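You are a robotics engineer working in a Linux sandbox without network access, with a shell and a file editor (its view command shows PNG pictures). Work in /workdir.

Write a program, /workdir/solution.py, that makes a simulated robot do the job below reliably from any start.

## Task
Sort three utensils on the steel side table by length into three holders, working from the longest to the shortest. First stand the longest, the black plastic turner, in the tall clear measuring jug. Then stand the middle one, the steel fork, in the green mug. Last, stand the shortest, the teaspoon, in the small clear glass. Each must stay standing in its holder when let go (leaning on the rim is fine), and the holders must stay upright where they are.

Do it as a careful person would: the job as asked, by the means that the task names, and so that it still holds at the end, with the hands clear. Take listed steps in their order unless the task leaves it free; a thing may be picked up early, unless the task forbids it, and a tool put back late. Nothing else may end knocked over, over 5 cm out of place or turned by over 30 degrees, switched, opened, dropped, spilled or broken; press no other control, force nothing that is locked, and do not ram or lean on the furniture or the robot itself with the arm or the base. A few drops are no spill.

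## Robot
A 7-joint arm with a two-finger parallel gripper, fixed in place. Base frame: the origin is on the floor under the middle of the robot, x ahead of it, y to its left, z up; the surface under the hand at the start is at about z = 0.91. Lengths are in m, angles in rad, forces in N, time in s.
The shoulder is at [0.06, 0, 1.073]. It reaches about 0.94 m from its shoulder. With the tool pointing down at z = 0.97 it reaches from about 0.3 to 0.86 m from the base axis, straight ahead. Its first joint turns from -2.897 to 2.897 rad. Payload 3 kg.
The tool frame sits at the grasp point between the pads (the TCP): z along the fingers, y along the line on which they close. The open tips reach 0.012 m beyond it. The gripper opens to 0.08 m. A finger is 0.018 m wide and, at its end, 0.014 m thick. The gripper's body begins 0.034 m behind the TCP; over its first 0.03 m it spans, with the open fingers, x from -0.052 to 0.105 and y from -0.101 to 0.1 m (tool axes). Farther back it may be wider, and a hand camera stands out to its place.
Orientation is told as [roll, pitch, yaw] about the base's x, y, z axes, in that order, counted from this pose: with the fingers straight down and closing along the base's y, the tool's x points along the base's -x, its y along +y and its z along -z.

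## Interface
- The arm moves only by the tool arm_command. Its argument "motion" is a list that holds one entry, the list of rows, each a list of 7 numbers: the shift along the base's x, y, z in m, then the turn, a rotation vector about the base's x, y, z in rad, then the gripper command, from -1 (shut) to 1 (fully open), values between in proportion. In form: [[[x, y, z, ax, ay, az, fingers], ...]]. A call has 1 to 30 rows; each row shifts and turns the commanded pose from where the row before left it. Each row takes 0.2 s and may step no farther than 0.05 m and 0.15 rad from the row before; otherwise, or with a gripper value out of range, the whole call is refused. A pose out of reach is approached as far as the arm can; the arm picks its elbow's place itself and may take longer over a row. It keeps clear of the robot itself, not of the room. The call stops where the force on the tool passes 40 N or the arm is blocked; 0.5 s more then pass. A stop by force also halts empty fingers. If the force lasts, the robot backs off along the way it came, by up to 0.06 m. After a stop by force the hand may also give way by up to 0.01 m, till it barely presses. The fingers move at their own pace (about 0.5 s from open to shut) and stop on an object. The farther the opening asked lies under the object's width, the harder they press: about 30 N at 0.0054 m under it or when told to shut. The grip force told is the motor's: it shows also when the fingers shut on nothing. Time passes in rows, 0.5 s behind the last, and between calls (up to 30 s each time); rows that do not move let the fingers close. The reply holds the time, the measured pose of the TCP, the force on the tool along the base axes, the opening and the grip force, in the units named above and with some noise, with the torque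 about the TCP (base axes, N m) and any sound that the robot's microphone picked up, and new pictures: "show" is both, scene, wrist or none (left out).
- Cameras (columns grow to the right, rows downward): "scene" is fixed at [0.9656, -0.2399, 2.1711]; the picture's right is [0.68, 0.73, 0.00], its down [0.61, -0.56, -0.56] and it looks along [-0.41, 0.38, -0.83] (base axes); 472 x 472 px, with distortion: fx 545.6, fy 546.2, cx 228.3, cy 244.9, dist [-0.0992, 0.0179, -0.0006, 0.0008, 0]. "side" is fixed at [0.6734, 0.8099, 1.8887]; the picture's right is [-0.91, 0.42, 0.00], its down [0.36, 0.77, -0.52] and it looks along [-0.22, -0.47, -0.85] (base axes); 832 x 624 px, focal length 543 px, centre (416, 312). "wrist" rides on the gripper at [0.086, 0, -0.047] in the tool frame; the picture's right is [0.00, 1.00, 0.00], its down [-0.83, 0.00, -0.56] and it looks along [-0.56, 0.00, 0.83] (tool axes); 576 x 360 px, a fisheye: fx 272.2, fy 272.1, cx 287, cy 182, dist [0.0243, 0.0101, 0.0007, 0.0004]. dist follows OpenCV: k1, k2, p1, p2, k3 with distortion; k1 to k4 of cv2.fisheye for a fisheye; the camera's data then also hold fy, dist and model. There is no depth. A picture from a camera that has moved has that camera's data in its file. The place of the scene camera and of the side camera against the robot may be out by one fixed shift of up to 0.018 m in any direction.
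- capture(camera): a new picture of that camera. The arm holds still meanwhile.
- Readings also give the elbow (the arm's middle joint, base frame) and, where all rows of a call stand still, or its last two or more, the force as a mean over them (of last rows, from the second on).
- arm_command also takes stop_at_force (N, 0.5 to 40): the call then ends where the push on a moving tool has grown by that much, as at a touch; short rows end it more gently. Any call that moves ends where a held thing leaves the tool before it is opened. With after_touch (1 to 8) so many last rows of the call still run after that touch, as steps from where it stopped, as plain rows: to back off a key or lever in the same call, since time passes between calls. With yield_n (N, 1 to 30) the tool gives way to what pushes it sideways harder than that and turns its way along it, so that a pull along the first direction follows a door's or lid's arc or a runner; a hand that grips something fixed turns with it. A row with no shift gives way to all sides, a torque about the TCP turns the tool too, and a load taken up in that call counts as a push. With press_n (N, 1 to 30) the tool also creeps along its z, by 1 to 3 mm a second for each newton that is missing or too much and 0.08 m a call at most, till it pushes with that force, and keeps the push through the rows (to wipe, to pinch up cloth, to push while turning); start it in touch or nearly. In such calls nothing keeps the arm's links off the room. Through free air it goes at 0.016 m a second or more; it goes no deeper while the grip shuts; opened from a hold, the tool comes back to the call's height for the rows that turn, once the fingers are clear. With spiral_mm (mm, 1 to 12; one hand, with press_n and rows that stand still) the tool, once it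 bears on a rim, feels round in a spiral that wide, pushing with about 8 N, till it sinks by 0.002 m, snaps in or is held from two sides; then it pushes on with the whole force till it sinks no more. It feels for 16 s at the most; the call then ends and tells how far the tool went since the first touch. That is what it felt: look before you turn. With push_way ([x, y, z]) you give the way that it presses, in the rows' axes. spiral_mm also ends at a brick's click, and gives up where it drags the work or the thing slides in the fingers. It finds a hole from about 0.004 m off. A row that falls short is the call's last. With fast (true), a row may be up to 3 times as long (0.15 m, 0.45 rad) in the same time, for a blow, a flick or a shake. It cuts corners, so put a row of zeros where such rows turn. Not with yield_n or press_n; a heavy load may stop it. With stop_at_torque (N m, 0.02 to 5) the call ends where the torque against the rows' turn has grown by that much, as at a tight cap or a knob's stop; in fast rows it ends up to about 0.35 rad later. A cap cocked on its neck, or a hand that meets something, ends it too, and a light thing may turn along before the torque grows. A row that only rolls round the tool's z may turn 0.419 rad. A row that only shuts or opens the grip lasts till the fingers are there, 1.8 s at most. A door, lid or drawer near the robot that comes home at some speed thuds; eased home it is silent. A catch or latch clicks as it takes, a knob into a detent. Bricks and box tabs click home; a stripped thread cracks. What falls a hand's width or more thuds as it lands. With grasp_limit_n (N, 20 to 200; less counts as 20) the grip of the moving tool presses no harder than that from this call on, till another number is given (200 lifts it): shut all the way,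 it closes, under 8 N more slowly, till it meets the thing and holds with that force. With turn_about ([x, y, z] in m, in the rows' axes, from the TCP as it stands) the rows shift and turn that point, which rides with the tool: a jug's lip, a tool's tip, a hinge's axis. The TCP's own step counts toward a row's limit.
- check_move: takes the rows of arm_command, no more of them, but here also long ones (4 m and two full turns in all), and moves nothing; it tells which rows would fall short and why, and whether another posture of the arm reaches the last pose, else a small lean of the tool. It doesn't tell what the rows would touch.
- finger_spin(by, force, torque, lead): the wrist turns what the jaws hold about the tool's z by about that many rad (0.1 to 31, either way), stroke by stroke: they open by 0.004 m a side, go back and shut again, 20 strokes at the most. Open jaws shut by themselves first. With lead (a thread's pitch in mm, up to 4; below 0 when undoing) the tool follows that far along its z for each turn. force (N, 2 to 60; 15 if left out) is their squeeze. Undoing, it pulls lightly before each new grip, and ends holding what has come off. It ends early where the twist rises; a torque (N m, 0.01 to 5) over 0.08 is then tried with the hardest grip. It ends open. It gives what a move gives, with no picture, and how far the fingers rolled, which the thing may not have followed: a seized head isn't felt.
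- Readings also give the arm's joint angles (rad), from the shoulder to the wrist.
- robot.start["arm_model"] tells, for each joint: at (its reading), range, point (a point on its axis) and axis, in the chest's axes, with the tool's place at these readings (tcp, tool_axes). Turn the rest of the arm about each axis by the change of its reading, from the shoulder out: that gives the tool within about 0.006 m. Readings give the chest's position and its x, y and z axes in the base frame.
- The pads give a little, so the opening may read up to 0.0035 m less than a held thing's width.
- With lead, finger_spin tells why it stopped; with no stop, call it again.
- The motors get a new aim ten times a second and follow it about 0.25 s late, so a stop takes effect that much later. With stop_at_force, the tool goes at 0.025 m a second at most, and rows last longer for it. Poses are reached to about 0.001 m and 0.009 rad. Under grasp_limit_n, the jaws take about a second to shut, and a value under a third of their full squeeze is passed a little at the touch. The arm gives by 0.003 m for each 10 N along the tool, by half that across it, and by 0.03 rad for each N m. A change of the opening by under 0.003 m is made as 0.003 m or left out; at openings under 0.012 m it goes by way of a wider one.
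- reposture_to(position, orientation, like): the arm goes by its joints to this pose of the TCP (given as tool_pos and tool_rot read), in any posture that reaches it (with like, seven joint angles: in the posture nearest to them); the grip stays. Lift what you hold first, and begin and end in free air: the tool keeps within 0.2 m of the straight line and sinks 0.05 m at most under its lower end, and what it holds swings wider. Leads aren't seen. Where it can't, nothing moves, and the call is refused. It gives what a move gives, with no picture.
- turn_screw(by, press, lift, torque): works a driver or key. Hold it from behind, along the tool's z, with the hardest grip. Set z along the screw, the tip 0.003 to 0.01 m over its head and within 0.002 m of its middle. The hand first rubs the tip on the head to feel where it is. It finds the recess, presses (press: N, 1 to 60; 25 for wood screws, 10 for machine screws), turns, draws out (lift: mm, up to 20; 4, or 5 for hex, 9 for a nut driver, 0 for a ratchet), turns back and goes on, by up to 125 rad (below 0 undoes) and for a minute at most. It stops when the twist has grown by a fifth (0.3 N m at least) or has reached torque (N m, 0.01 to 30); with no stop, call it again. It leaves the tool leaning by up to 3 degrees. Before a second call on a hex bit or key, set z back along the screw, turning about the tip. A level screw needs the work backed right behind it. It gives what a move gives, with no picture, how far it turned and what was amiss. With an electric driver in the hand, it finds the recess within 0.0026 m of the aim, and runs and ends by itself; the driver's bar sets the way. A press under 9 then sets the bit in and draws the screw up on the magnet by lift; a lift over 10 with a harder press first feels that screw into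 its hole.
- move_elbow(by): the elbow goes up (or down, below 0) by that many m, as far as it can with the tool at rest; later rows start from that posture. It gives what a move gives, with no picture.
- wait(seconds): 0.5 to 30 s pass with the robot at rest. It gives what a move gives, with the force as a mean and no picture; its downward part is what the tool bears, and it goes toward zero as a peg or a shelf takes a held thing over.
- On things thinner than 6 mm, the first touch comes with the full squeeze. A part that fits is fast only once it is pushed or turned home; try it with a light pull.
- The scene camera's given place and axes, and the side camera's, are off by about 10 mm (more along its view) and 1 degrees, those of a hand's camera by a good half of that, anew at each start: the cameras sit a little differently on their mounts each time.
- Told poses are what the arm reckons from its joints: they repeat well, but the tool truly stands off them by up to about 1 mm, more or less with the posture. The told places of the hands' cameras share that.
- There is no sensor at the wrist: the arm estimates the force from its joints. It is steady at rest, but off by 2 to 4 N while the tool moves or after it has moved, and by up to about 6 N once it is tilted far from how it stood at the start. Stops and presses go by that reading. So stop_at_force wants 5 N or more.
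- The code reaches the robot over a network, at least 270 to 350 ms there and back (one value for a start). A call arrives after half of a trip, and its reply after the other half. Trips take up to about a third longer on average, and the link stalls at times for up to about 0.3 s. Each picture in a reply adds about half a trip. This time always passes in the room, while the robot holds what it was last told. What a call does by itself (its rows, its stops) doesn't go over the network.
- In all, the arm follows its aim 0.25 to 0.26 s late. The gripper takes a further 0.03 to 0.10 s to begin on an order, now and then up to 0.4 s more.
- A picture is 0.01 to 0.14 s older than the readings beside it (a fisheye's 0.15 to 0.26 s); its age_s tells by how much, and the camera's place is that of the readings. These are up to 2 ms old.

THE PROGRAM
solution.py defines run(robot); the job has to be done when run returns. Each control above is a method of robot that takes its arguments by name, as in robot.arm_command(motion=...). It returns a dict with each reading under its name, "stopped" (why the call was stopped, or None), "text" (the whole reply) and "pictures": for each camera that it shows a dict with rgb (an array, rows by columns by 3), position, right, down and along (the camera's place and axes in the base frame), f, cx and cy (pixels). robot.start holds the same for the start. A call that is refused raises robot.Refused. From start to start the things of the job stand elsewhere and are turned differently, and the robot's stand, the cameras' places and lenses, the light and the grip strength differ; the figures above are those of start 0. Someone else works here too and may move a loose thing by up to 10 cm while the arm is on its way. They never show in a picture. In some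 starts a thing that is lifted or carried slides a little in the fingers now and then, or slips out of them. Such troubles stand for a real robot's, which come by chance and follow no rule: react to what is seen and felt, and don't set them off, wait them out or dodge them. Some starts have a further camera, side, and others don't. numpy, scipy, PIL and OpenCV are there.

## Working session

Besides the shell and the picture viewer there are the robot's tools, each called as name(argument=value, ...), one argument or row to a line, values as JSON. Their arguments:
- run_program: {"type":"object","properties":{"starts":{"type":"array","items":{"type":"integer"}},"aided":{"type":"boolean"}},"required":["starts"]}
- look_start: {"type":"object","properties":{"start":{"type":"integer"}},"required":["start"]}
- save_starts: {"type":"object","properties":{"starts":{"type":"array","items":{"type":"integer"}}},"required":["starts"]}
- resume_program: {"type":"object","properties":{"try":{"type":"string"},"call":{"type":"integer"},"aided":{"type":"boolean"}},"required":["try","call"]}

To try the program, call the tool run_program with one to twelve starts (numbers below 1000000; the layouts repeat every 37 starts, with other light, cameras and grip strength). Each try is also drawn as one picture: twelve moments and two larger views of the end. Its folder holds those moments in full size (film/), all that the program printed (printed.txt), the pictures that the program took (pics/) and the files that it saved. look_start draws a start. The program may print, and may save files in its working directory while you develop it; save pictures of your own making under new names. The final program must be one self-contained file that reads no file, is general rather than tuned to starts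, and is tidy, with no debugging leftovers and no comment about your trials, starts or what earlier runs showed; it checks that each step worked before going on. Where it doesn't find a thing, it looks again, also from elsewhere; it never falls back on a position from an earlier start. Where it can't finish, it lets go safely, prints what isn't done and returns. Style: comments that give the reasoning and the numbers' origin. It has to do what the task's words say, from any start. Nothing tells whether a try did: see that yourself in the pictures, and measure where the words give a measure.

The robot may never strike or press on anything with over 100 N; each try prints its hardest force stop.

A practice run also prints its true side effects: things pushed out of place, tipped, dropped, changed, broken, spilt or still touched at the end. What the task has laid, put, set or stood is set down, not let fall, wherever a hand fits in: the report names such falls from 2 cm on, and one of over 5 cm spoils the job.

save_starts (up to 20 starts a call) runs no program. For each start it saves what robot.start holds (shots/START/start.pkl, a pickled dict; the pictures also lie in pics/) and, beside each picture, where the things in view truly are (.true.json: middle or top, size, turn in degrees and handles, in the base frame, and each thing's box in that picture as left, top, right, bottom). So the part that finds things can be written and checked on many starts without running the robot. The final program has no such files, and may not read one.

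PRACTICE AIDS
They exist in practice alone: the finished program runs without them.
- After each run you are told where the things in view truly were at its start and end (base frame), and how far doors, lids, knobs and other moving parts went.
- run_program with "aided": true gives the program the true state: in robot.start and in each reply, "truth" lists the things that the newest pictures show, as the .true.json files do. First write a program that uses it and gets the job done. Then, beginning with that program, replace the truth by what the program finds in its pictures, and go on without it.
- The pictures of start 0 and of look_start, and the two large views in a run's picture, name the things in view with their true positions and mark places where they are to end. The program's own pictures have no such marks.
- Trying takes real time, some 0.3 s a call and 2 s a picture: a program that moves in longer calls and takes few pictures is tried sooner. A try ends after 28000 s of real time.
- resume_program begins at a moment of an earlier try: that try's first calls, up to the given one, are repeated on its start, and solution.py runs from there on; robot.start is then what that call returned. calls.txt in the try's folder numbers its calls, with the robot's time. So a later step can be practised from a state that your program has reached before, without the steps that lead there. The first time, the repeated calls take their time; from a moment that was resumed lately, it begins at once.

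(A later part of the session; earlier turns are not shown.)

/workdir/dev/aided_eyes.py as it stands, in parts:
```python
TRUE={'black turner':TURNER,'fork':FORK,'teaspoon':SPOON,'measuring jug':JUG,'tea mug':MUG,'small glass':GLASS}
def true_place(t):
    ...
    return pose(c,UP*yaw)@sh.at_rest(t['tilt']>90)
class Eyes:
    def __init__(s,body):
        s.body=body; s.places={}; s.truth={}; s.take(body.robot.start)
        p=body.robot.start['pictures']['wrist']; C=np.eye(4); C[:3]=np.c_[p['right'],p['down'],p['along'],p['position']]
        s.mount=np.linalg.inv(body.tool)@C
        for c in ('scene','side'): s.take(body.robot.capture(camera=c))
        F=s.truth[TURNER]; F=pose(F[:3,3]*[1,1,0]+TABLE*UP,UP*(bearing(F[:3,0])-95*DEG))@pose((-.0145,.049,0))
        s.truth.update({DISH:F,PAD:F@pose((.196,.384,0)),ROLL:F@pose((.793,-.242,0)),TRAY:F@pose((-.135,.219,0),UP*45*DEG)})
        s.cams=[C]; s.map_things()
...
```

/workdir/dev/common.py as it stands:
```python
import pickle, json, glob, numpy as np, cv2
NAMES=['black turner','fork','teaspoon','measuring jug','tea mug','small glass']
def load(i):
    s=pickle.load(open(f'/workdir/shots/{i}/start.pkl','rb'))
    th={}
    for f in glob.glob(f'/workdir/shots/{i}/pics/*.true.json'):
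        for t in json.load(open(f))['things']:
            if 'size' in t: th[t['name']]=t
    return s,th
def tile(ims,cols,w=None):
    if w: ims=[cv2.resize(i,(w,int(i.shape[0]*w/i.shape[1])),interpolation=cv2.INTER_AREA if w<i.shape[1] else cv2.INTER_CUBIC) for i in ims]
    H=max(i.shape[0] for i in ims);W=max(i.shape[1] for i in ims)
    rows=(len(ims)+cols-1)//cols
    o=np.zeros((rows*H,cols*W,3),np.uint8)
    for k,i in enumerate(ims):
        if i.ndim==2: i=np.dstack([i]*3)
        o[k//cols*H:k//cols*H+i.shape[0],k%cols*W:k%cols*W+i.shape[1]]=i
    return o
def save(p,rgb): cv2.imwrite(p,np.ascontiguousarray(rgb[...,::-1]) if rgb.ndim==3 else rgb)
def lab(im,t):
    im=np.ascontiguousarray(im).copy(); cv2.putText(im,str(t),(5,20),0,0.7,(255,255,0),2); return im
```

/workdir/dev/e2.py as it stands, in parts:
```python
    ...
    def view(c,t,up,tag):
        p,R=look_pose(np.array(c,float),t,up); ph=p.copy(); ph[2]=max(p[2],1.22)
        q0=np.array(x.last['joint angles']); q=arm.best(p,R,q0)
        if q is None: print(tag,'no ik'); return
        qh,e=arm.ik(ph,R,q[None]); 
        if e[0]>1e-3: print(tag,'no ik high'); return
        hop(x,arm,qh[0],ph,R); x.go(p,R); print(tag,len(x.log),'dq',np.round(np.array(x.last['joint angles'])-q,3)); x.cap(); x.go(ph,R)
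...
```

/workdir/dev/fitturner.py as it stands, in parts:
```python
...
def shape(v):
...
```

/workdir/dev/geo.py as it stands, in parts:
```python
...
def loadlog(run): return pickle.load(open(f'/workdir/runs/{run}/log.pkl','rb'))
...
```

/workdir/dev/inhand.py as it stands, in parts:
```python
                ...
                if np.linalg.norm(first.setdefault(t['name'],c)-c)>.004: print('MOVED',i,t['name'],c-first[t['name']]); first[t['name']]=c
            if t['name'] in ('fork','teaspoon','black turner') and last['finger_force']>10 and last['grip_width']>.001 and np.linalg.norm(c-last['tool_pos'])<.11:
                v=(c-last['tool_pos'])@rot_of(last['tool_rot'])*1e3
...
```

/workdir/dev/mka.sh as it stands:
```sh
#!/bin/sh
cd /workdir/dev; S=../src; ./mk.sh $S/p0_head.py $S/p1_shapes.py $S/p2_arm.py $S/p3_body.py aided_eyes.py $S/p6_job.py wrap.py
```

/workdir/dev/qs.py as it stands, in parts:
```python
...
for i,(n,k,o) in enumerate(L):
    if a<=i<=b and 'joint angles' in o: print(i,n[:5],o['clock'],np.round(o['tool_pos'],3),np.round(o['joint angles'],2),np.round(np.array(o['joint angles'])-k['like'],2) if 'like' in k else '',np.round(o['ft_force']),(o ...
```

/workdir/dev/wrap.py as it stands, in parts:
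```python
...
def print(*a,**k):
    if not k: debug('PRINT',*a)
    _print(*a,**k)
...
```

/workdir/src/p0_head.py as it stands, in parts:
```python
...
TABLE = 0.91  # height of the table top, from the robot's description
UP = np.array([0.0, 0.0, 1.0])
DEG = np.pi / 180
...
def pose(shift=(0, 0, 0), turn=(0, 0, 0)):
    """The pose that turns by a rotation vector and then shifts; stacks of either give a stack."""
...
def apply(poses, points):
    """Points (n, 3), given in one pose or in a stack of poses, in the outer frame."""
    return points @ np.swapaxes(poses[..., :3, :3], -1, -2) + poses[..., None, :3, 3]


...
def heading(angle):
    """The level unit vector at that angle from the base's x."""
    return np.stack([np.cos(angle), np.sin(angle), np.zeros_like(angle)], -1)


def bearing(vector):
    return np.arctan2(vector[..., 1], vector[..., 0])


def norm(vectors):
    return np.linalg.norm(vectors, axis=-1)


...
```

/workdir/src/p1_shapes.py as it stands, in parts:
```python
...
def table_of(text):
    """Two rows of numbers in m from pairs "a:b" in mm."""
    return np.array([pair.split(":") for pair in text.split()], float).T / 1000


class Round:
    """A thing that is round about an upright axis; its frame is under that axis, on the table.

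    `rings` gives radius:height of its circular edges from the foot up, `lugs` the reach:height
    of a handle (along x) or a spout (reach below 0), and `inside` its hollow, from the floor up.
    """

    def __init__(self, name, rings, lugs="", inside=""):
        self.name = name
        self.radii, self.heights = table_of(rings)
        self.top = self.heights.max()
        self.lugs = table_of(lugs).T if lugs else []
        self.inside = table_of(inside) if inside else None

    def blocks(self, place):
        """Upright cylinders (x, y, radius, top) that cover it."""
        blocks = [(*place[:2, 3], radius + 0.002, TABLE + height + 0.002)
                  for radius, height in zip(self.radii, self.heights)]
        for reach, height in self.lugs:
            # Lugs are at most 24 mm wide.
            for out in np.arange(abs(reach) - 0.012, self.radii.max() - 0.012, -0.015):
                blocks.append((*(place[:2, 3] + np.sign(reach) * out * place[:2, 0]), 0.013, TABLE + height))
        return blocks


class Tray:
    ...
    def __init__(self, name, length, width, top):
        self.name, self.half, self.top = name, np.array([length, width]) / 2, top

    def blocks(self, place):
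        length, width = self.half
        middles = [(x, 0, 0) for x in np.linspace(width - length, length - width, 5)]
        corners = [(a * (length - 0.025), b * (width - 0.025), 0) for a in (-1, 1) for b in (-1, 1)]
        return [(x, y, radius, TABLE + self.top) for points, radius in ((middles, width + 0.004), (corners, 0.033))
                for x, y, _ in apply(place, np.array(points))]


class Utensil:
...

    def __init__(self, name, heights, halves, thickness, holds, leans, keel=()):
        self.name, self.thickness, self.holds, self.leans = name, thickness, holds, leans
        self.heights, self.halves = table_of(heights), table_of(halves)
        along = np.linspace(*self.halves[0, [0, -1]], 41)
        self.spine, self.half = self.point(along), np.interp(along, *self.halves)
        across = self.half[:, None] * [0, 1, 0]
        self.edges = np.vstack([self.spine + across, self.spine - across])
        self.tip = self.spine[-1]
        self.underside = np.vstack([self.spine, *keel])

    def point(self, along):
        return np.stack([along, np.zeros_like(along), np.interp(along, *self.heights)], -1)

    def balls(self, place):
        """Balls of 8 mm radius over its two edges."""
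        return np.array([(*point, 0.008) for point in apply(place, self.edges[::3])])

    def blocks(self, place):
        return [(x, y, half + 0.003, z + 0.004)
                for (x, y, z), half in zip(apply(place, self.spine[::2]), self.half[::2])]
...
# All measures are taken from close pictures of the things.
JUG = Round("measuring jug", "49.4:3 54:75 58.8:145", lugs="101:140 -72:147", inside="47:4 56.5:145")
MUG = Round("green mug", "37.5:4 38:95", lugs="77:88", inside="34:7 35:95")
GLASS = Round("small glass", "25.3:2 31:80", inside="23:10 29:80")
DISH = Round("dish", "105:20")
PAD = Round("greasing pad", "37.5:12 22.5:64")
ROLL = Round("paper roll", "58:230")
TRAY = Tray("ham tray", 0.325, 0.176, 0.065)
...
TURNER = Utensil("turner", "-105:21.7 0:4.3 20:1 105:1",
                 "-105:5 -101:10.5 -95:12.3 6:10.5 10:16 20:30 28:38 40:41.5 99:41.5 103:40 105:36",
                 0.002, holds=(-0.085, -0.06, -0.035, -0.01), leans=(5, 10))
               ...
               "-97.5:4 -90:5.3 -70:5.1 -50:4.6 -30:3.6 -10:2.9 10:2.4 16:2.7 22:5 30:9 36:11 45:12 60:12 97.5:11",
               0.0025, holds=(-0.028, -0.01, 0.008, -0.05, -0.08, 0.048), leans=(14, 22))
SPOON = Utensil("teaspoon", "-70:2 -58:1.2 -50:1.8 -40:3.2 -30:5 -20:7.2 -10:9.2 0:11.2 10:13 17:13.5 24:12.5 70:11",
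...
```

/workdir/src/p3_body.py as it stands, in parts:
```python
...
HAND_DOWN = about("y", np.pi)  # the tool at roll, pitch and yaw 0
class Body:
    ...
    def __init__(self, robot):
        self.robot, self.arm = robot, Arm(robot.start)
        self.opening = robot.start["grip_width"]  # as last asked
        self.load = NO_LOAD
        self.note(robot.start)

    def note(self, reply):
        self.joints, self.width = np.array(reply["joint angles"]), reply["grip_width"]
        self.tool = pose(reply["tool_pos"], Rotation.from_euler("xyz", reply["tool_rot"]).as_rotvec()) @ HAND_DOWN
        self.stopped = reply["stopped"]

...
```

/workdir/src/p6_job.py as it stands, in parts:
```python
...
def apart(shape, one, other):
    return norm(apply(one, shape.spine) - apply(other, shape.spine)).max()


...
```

View /workdir/dev/b.png

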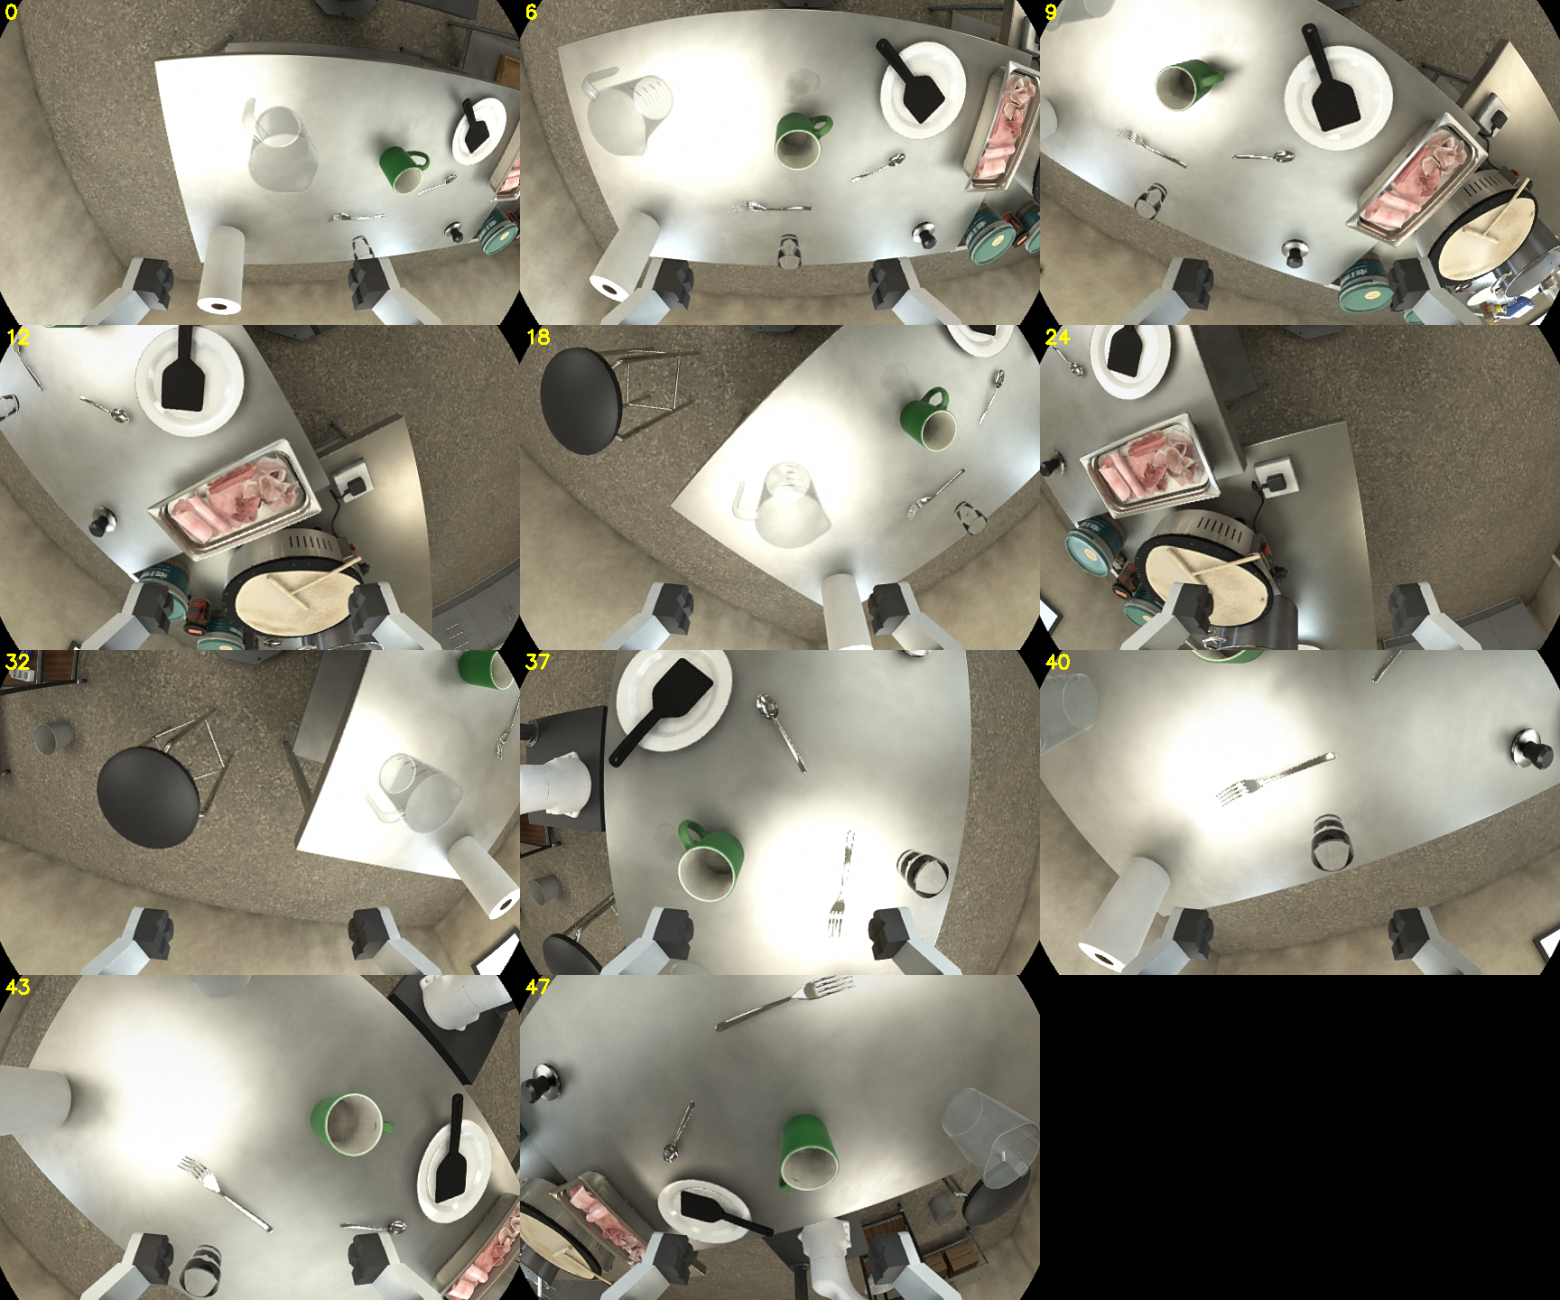

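View /workdir/dev/a.png

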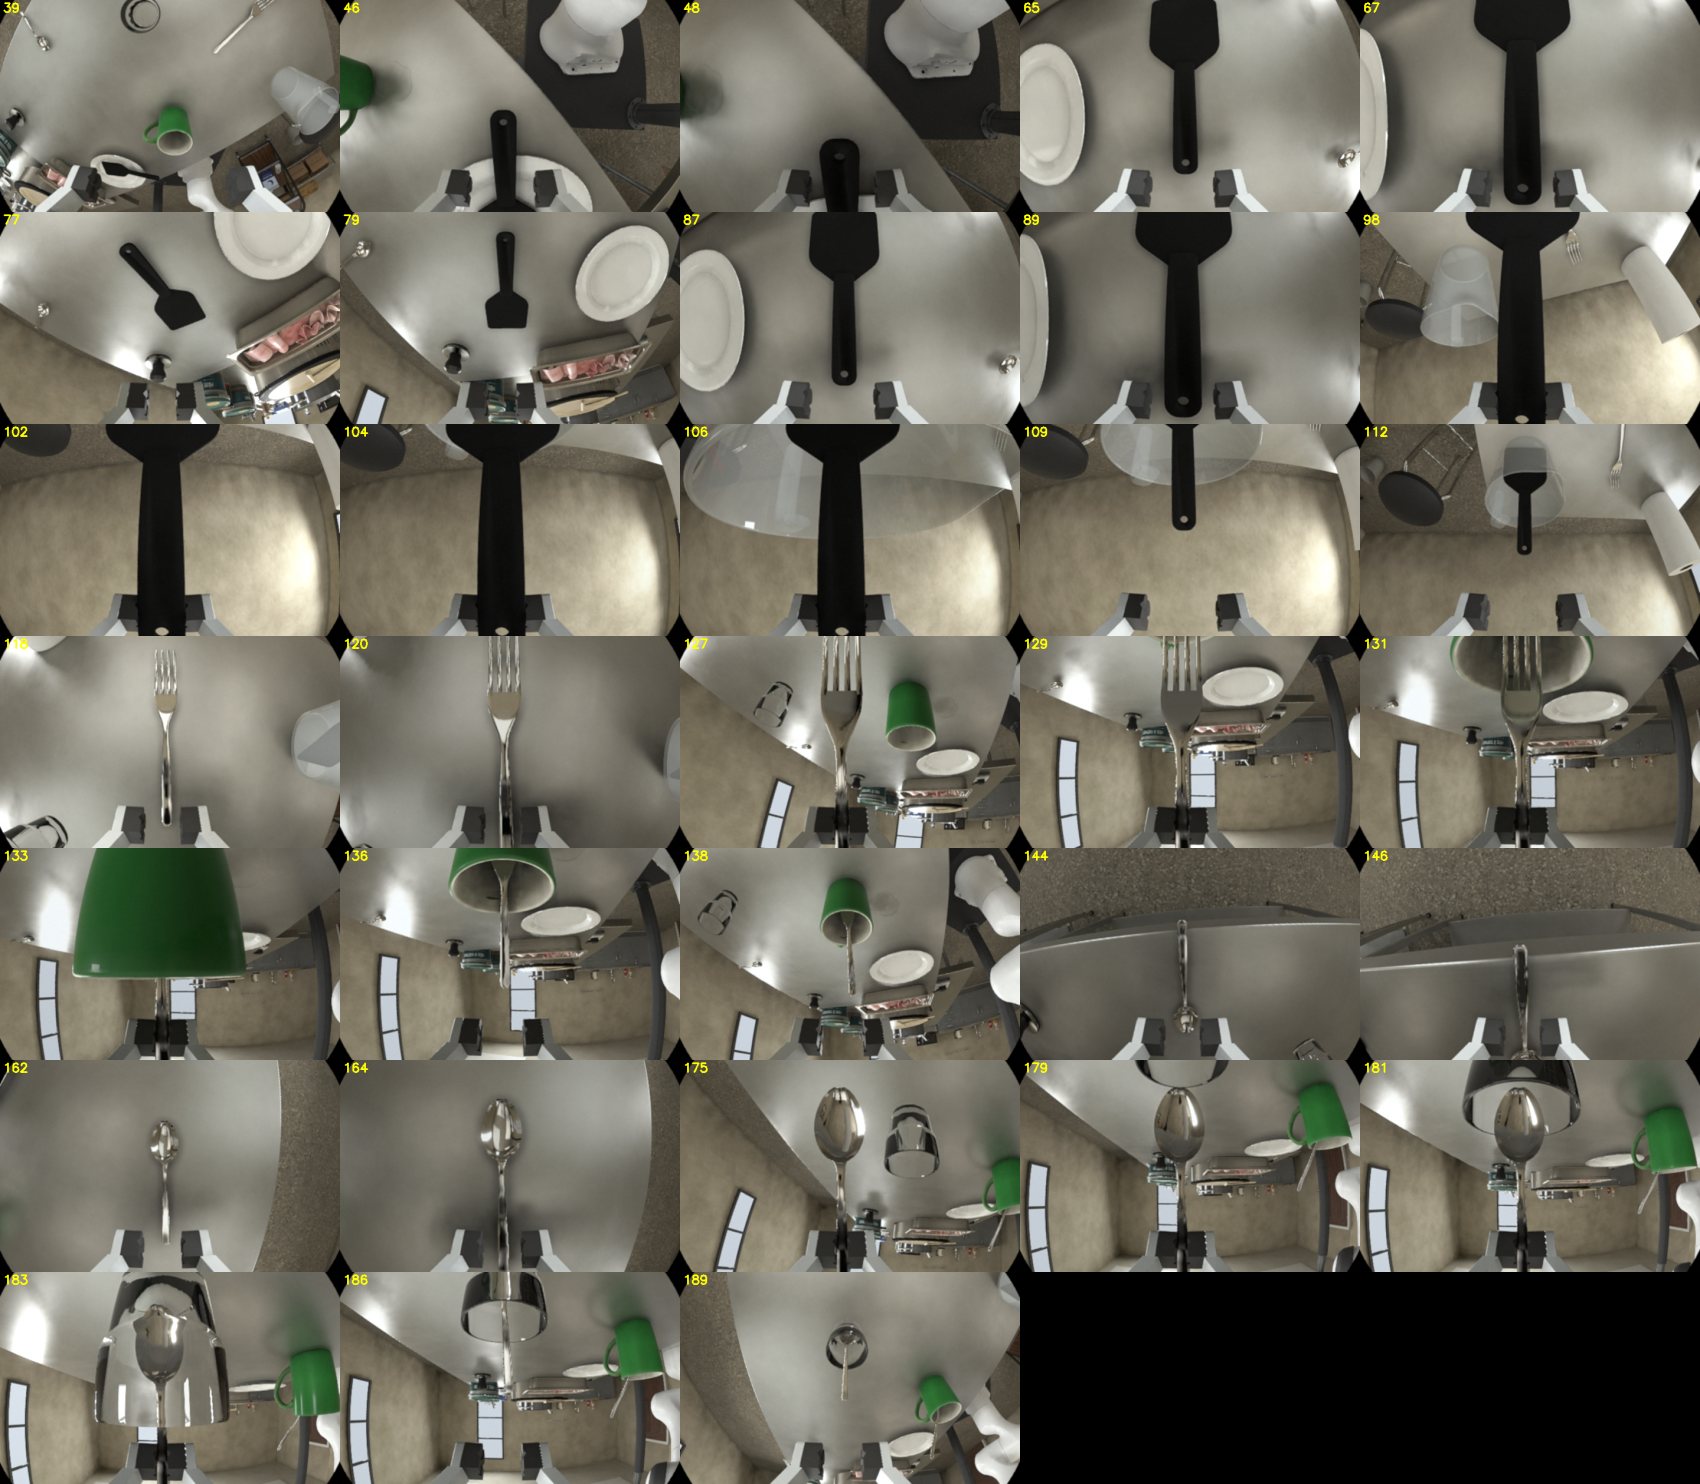

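```bash
cd /workdir/src; cat > p4_view.py <<'E'


# ---------------------------------------------------------------- pictures

def edge_field(rgb):
    """Each pixel's edge as a complex number: about 1 long on a clear edge, at twice its normal's angle.

    Doubling the angle makes bright-on-dark and dark-on-bright the same, as steel and glass need,
    and lets the edges of a speckled floor cancel.
    """
    logs = np.log(rgb.astype(np.float32) + 20)
    grey = logs.mean(2)
    # Colour is grainier than brightness, so it is smoothed more and counts for less.
    layers = (cv2.GaussianBlur(grey, (0, 0), 0.7), 0.7 * cv2.GaussianBlur(logs[..., 1] - grey, (0, 0), 1.2))
    slopes = [(cv2.Sobel(layer, -1, 1, 0) + 1j * cv2.Sobel(layer, -1, 0, 1)) / 8 for layer in layers]
    power = sum(np.abs(slope) ** 2 for slope in slopes)
    # An edge must stand out from the grain and the shading around it; among edges, all count alike.
    usual = cv2.medianBlur(np.uint8(np.clip(np.sqrt(power) * 4000, 0, 255)), 21) / np.float32(4000)
    return sum(slope ** 2 for slope in slopes) / (cv2.dilate(power, np.ones((3, 3))) + (2 * usual + 0.003) ** 2)


def sample(image, pixels):
    """The values of a real or complex image at pixels x + iy, and 0 outside it."""
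    if np.iscomplexobj(image):
        return sample(image.real, pixels) + 1j * sample(image.imag, pixels)
    flat = pixels.reshape(-1, pixels.shape[-1])
    return cv2.remap(np.float32(image), np.float32(flat.real), np.float32(flat.imag),
                     cv2.INTER_LINEAR).reshape(pixels.shape)


class View:
    """A picture from the hand's camera; pixels are complex numbers x + iy."""

    def __init__(self, picture, tool, width, correction):
        self.told = np.eye(4)
        self.told[:3] = np.column_stack([picture[key] for key in ("right", "down", "along", "position")])
        self.tool, self.width = tool, width
        self.focus, self.centre = (picture["f"], picture["fy"]), complex(picture["cx"], picture["cy"])
        self.lens = picture["dist"]
        self.rgb = picture['rgb']
        self.field = edge_field(picture["rgb"])
        self.correct(correction)

    def correct(self, correction, margin=0.003):
        """Takes the camera's true place on its mount, and blanks the fingers and the lens's dark rim."""
        self.camera = self.told @ correction
        self.free = np.zeros(self.field.shape, np.float32)
        cv2.circle(self.free, (round(self.centre.real), round(self.centre.imag)), round(1.1 * self.focus[0]), 1, -1)
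        self.free[[0, 1, -2, -1]] = self.free[:, [0, 1, -2, -1]] = 0
        for side in (-1, 1):
            # The pad, and the finger behind it: (y from, y to, z) of their ends, with y from the pad's face.
            for part in (((0, 0.014, 0.012), (0, 0.016, -0.008)), ((0.007, 0.016, -0.006), (0.016, 0.034, -0.04))):
                corners = [(x, side * (self.width / 2 + y), z + np.sign(z) * margin) for inner, outer, z in part
                           for y in (inner - margin, outer + margin) for x in (-0.01 - margin, 0.01 + margin)]
                self.blank(apply(self.tool, np.array(corners)))
        self.blurred = {}

    def blank(self, points):
        pixels = self.project(points)
        cv2.fillConvexPoly(self.free, cv2.convexHull(np.int32(np.column_stack([pixels.real, pixels.imag]))), 0)
        self.blurred = {}

    def project(self, points, camera=None):
        camera = self.camera if camera is None else camera
        x, y, z = np.moveaxis((points - camera[:3, 3]) @ camera[:3, :3], -1, 0)
        aside = np.sqrt(x * x + y * y) + 1e-9
        angle = np.arctan2(aside, z)
        square = np.minimum(angle * angle, 2)  # the lens's polynomial holds only within the picture
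        scale = angle * np.polyval([*self.lens[::-1], 1], square) / aside
        return self.centre + scale * (self.focus[0] * x + 1j * self.focus[1] * y)

    def edges(self, blur):
        """The edge field, spread by about that many pixels."""
        blur = 2.0 ** np.round(np.log2(np.clip(blur, 0.5, 16)))
        if blur not in self.blurred:
            field = self.field * self.free
            self.blurred[blur] = cv2.GaussianBlur(field.real, (0, 0), blur) + 1j * cv2.GaussianBlur(field.imag, (0, 0), blur)
        # A thin edge fades as it is spread; this restores its height.
        return self.blurred[blur], np.hypot(1, blur / 0.8)

    def pixels_per_metre(self, point):
        return self.focus[0] / norm(point - self.camera[:3, 3])

    def trace(self, shape, places):
        """An outline's strokes in the picture: their middles, unit normals and lengths in view."""
        eye = apply(np.linalg.inv(places[0]), self.camera[None, :3, 3])[0]
        ends = self.project(apply(places, shape.outline(eye).reshape(-1, 3)))
        middles, spans = (ends[:, ::2] + ends[:, 1::2]) / 2, ends[:, 1::2] - ends[:, ::2]
        lengths = np.abs(spans) + 1e-9
        return middles, 1j * spans / lengths, lengths * sample(self.free, middles)

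    def overlap(self, shape, places, slack):
        """For each place, the length of outline that lies on edges, give or take `slack` metres."""
        middles, normals, lengths = self.trace(shape, places)
        field, gain = self.edges(slack * self.pixels_per_metre(places[0, :3, 3]))
        return gain * (lengths * (sample(field, middles) / normals ** 2).real).sum(1), lengths.sum(1)

    def snap(self, shape, place, slack=0.0008):
        """The nearest edge to each stroke: its pixel, normal, strength and the stroke's length in view."""
        middles, normals, lengths = (values[0] for values in self.trace(shape, place[None]))
        reach = max(1.0, slack * self.pixels_per_metre(place[:3, 3]))
        pixels = middles[:, None] + normals[:, None] * np.linspace(-reach, reach, 9)
        strengths = (sample(self.field, pixels) / normals[:, None] ** 2).real
        return pixels[np.arange(len(pixels)), strengths.argmax(1)], normals, strengths.max(1), lengths

    def from_above(self, grid, height):
        """The edge field laid onto a level grid at that height over the table, and where it is in view."""
        pixels = self.project(grid + height * UP)
        down, across = np.gradient(pixels)
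        field = sample(self.edges(0.7)[0], pixels)
        normals = np.sqrt(field)
        normals = (normals * across.conj()).real + 1j * (normals * down.conj()).real
        # Beyond 0.85 m a pixel covers too much of the table to tell things apart.
        seen = sample(self.free, pixels) * (norm(grid - self.camera[:3, 3]) < 0.85)
        return seen * np.abs(field) * (normals / (np.abs(normals) + 1e-9)) ** 2, seen


def agreement(shape, place, views):
    """The share of the outline in view that lies on an edge, and that outline's length in pixels."""
    strengths, lengths = np.hstack([view.snap(shape, place)[2:] for view in views])
    return (strengths * lengths).sum() / (lengths.sum() + 20), lengths.sum()


def fit(shape, guess, spread, views, frame=None, rounds=9):
    """The pose near a guess whose outline lies best on the edges of these views.

    `spread` is the guess's doubt in shift and turn along the axes of `frame`.  Each round draws
    poses, keeps the best tenth and draws the next ones like those, on ever sharper edges.
    """
    frame = pose(guess[:3, 3]) if frame is None else frame
    local, spread = np.linalg.inv(frame) @ guess, np.array(spread)
    draws = np.random.default_rng(0).standard_normal((rounds, 50 * np.count_nonzero(spread), 6)) * (spread > 0)
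    draws[:, 0] = 0
    mean, scatter = np.zeros(6), np.eye(6)
    for draw in draws:
        steps = mean + draw @ scatter.T
        places = frame @ pose((steps * spread)[:, :3], (steps * spread)[:, 3:]) @ local
        slack = max(0.0004, 0.3 * norm(apply(places, shape.corners).std(0)).mean())
        on_edges, in_view = np.sum([view.overlap(shape, places, slack) for view in views], 0)
        scores = on_edges / (in_view.mean() + 20) - 0.004 * (steps ** 2).sum(1)
        best = steps[np.argsort(-scores)[:len(steps) // 10]]
        # Some of the old scatter is kept, so that the search does not freeze too early.
        scatter = np.linalg.cholesky(0.85 * np.cov(best.T) + 0.15 * scatter @ scatter.T + 1e-12 * np.eye(6))
        mean = best.mean(0)
    return frame @ pose((mean * spread)[:3], (mean * spread)[3:]) @ local
E
python - <<'E'
s=open('/workdir/src/p1_shapes.py').read()
a=s.index("class Round:"); b=s.index("    def blocks(self, place):")
s=s[:a]+'''def strokes(points):
    """The pieces (n, 2, 3) of a line through points."""
    return np.stack([points[:-1], points[1:]], 1)


def arc(radius, height, start=-np.pi, end=np.pi, count=36):
    return strokes(radius * heading(np.linspace(start, end, count + 1)) + height * UP)


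class Round:
    """A thing that is round about an upright axis; its frame is under that axis, on the table.

    `rings` gives radius:height of its circular edges; with `wall`, the first two are the foot
    and the rim of a straight wall.  `lugs` gives reach:height of a handle (along x) or a spout
    (reach below 0), and `inside` the radius:height of its hollow, from the floor up.
    """

    def __init__(self, name, rings, wall=None, lugs="", inside=""):
        self.name, self.wall = name, wall
        self.radii, self.heights = table_of(rings)
        self.top = self.heights.max()
        self.lugs = table_of(lugs).T if lugs else []
        self.inside = table_of(inside) if inside else None
        self.corners = np.zeros((1, 3))

    def outline(self, eye):
        """The strokes that show from a point in its frame."""
        rings = [arc(radius, height) for radius, height in zip(self.radii, self.heights)]
        if not self.wall:
            return np.vstack(rings)
        # The line of sight grazes the wall where the wall, drawn up to the eye's height, would.
        slope = (self.radii[1] - self.radii[0]) / (self.heights[1] - self.heights[0])
        half = np.arccos(np.clip((self.radii[0] + slope * eye[2]) / norm(eye[:2]), -1, 1))
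        ends = bearing(eye) - half, bearing(eye) + half
        if self.wall == "opaque":
            rings[0] = arc(self.radii[0], self.heights[0], *ends, count=16)
        sides = [strokes(np.linspace(*(self.radii[:2, None] * heading(end) + self.heights[:2, None] * UP), 11))
                 for end in ends if half > 0]
        return np.vstack(rings + sides)

'''+s[b:]
s=s.replace('''length, width]) / 2, top
''','''length, width]) / 2, top
        self.corners = np.array([(*(self.half * signs), top) for signs in ((1, 1), (-1, 1), (-1, -1), (1, -1))])

    def outline(self, eye):
        return np.vstack([strokes(np.linspace(self.corners[k - 1], self.corners[k], 13)) for k in range(4)])
''')
s=s.replace("holds, leans, keel=()):","holds, leans, slits=(), keel=()):")
s=s.replace('''        self.underside = np.vstack([self.spine, *keel])
''','''        self.underside = np.vstack([self.spine, *keel])
        self.corners = self.spine[[0, -1]]
        along = np.union1d(self.halves[0], along[::2])
        side = self.point(along) + np.interp(along, *self.halves)[:, None] * [0, 1, 0]
        lines = [np.vstack([side, (side * [1, -1, 1])[::-1], side[:1]])]
        lines += [self.point(np.linspace(start, self.tip[0], 7)) + [0, sign * y, 0] for start, y in slits for sign in (-1, 1)]
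        self.strokes = np.vstack([strokes(line) for line in lines])

    def outline(self, eye):
        return self.strokes
''')
s=s.replace('"49.4:3 54:75 58.8:145",','"49.4:3 58.8:145", wall="clear",').replace('"37.5:4 38:95",','"37.5:4 38.7:94 35.5:94", wall="opaque",').replace('"25.3:2 31:80",','"25.3:2 31:80", wall="opaque",')
s=s.replace('"105:20"','"105:18.5"').replace('"37.5:12 22.5:64"','"37.5:8 22.5:58"').replace('"58:230"','"58:0 58:230 20:230", wall="opaque"')
s=s.replace("leans=(14, 22))","leans=(14, 22),\n               slits=[(0.0485, y) for y in (0.0018, 0.005, 0.0086)])")
open('/workdir/src/p1_shapes.py','w').write(s)
E
cd ../dev; cat > vis.py <<'E'
import sys,time,glob,os
from common import *
from geo import loadlog
for p in ('p0_head','p1_shapes','p2_arm','p3_body','p4_view','p5_eyes'):
    if os.path.exists(f'/workdir/src/{p}.py'): exec(compile(open(f'/workdir/src/{p}.py').read(),p,'exec'))
_s=open('/workdir/dev/aided_eyes.py').read(); exec(_s[:_s.index('class Eyes')])
def debug(*a): pass
def tool_of(o): return pose(o['tool_pos'],Rotation.from_euler('xyz',o['tool_rot']).as_rotvec())@HAND_DOWN
def shots(run):
    """[(index, picture, tool, width, truth, holding)]"""
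    L=loadlog(run); out=[]; tr={}
    for i,(n,k,o) in enumerate(L):
        if o.get('tool_pos') is not None: last=o
        for t in o.get('truth') or []: tr[t['name']]=t
        if 'wrist' in (o.get('pictures') or {}): out.append((i,o['pictures']['wrist'],tool_of(last),last['grip_width'],dict(tr),last['finger_force']>10))
    return out
def start_truth(run):
    th=load(int(run.split('start')[1])%37)[1]; P={TRUE[n]:true_place(th[n]) for n in NAMES}
    F=P[TURNER]; F=pose(F[:3,3]*[1,1,0]+TABLE*UP,UP*(bearing(F[:3,0])-95*DEG))@pose((-.0145,.049,0))
    P.update({DISH:F,PAD:F@pose((.196,.384,0)),ROLL:F@pose((.793,-.242,0)),TRAY:F@pose((-.135,.219,0),UP*133*DEG)})
    return P
def show_field(F):
    h=np.uint8((np.angle(F)%(2*np.pi))/np.pi*90); return cv2.cvtColor(np.dstack([h,np.full_like(h,255),np.uint8(np.clip(abs(F),0,1)*255)]),cv2.COLOR_HSV2RGB)
def draw(view,items,k=1,base=None):
    im=cv2.resize(view.rgb if base is None else base,None,fx=k,fy=k,interpolation=cv2.INTER_CUBIC); im=np.uint8(im*cv2.resize(.6+.4*view.free,None,fx=k,fy=k)[...,None])
    for sh,P,*c in items:
        m,n,l=view.trace(sh,P[None])
        for p in m[0]:
            if abs(p)<1e4: cv2.circle(im,(int(round(((p.real+.5)*k-.5)*16)),int(round(((p.imag+.5)*k-.5)*16))),14,c[0] if c else (255,0,0),-1,cv2.LINE_AA,4)
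    return im
E
python - <<'E'
from vis import *
ims=[]
for run,idx in (('009_start15',1),('009_start5',2),('009_start10',1)):
    i,p,T,w,tr,h=shots(run)[idx]; t=time.time(); v=View(p,T,w,np.eye(4)); print(time.time()-t, v.field.dtype)
    ims+=[draw(v,start_truth(run).items(),1.4),cv2.resize(show_field(v.field),None,fx=1.4,fy=1.4)]
save('a.png',tile(ims,2))
E
```

```text
0.04460430145263672 complex64
0.03016352653503418 complex64
0.023329734802246094 complex64
```

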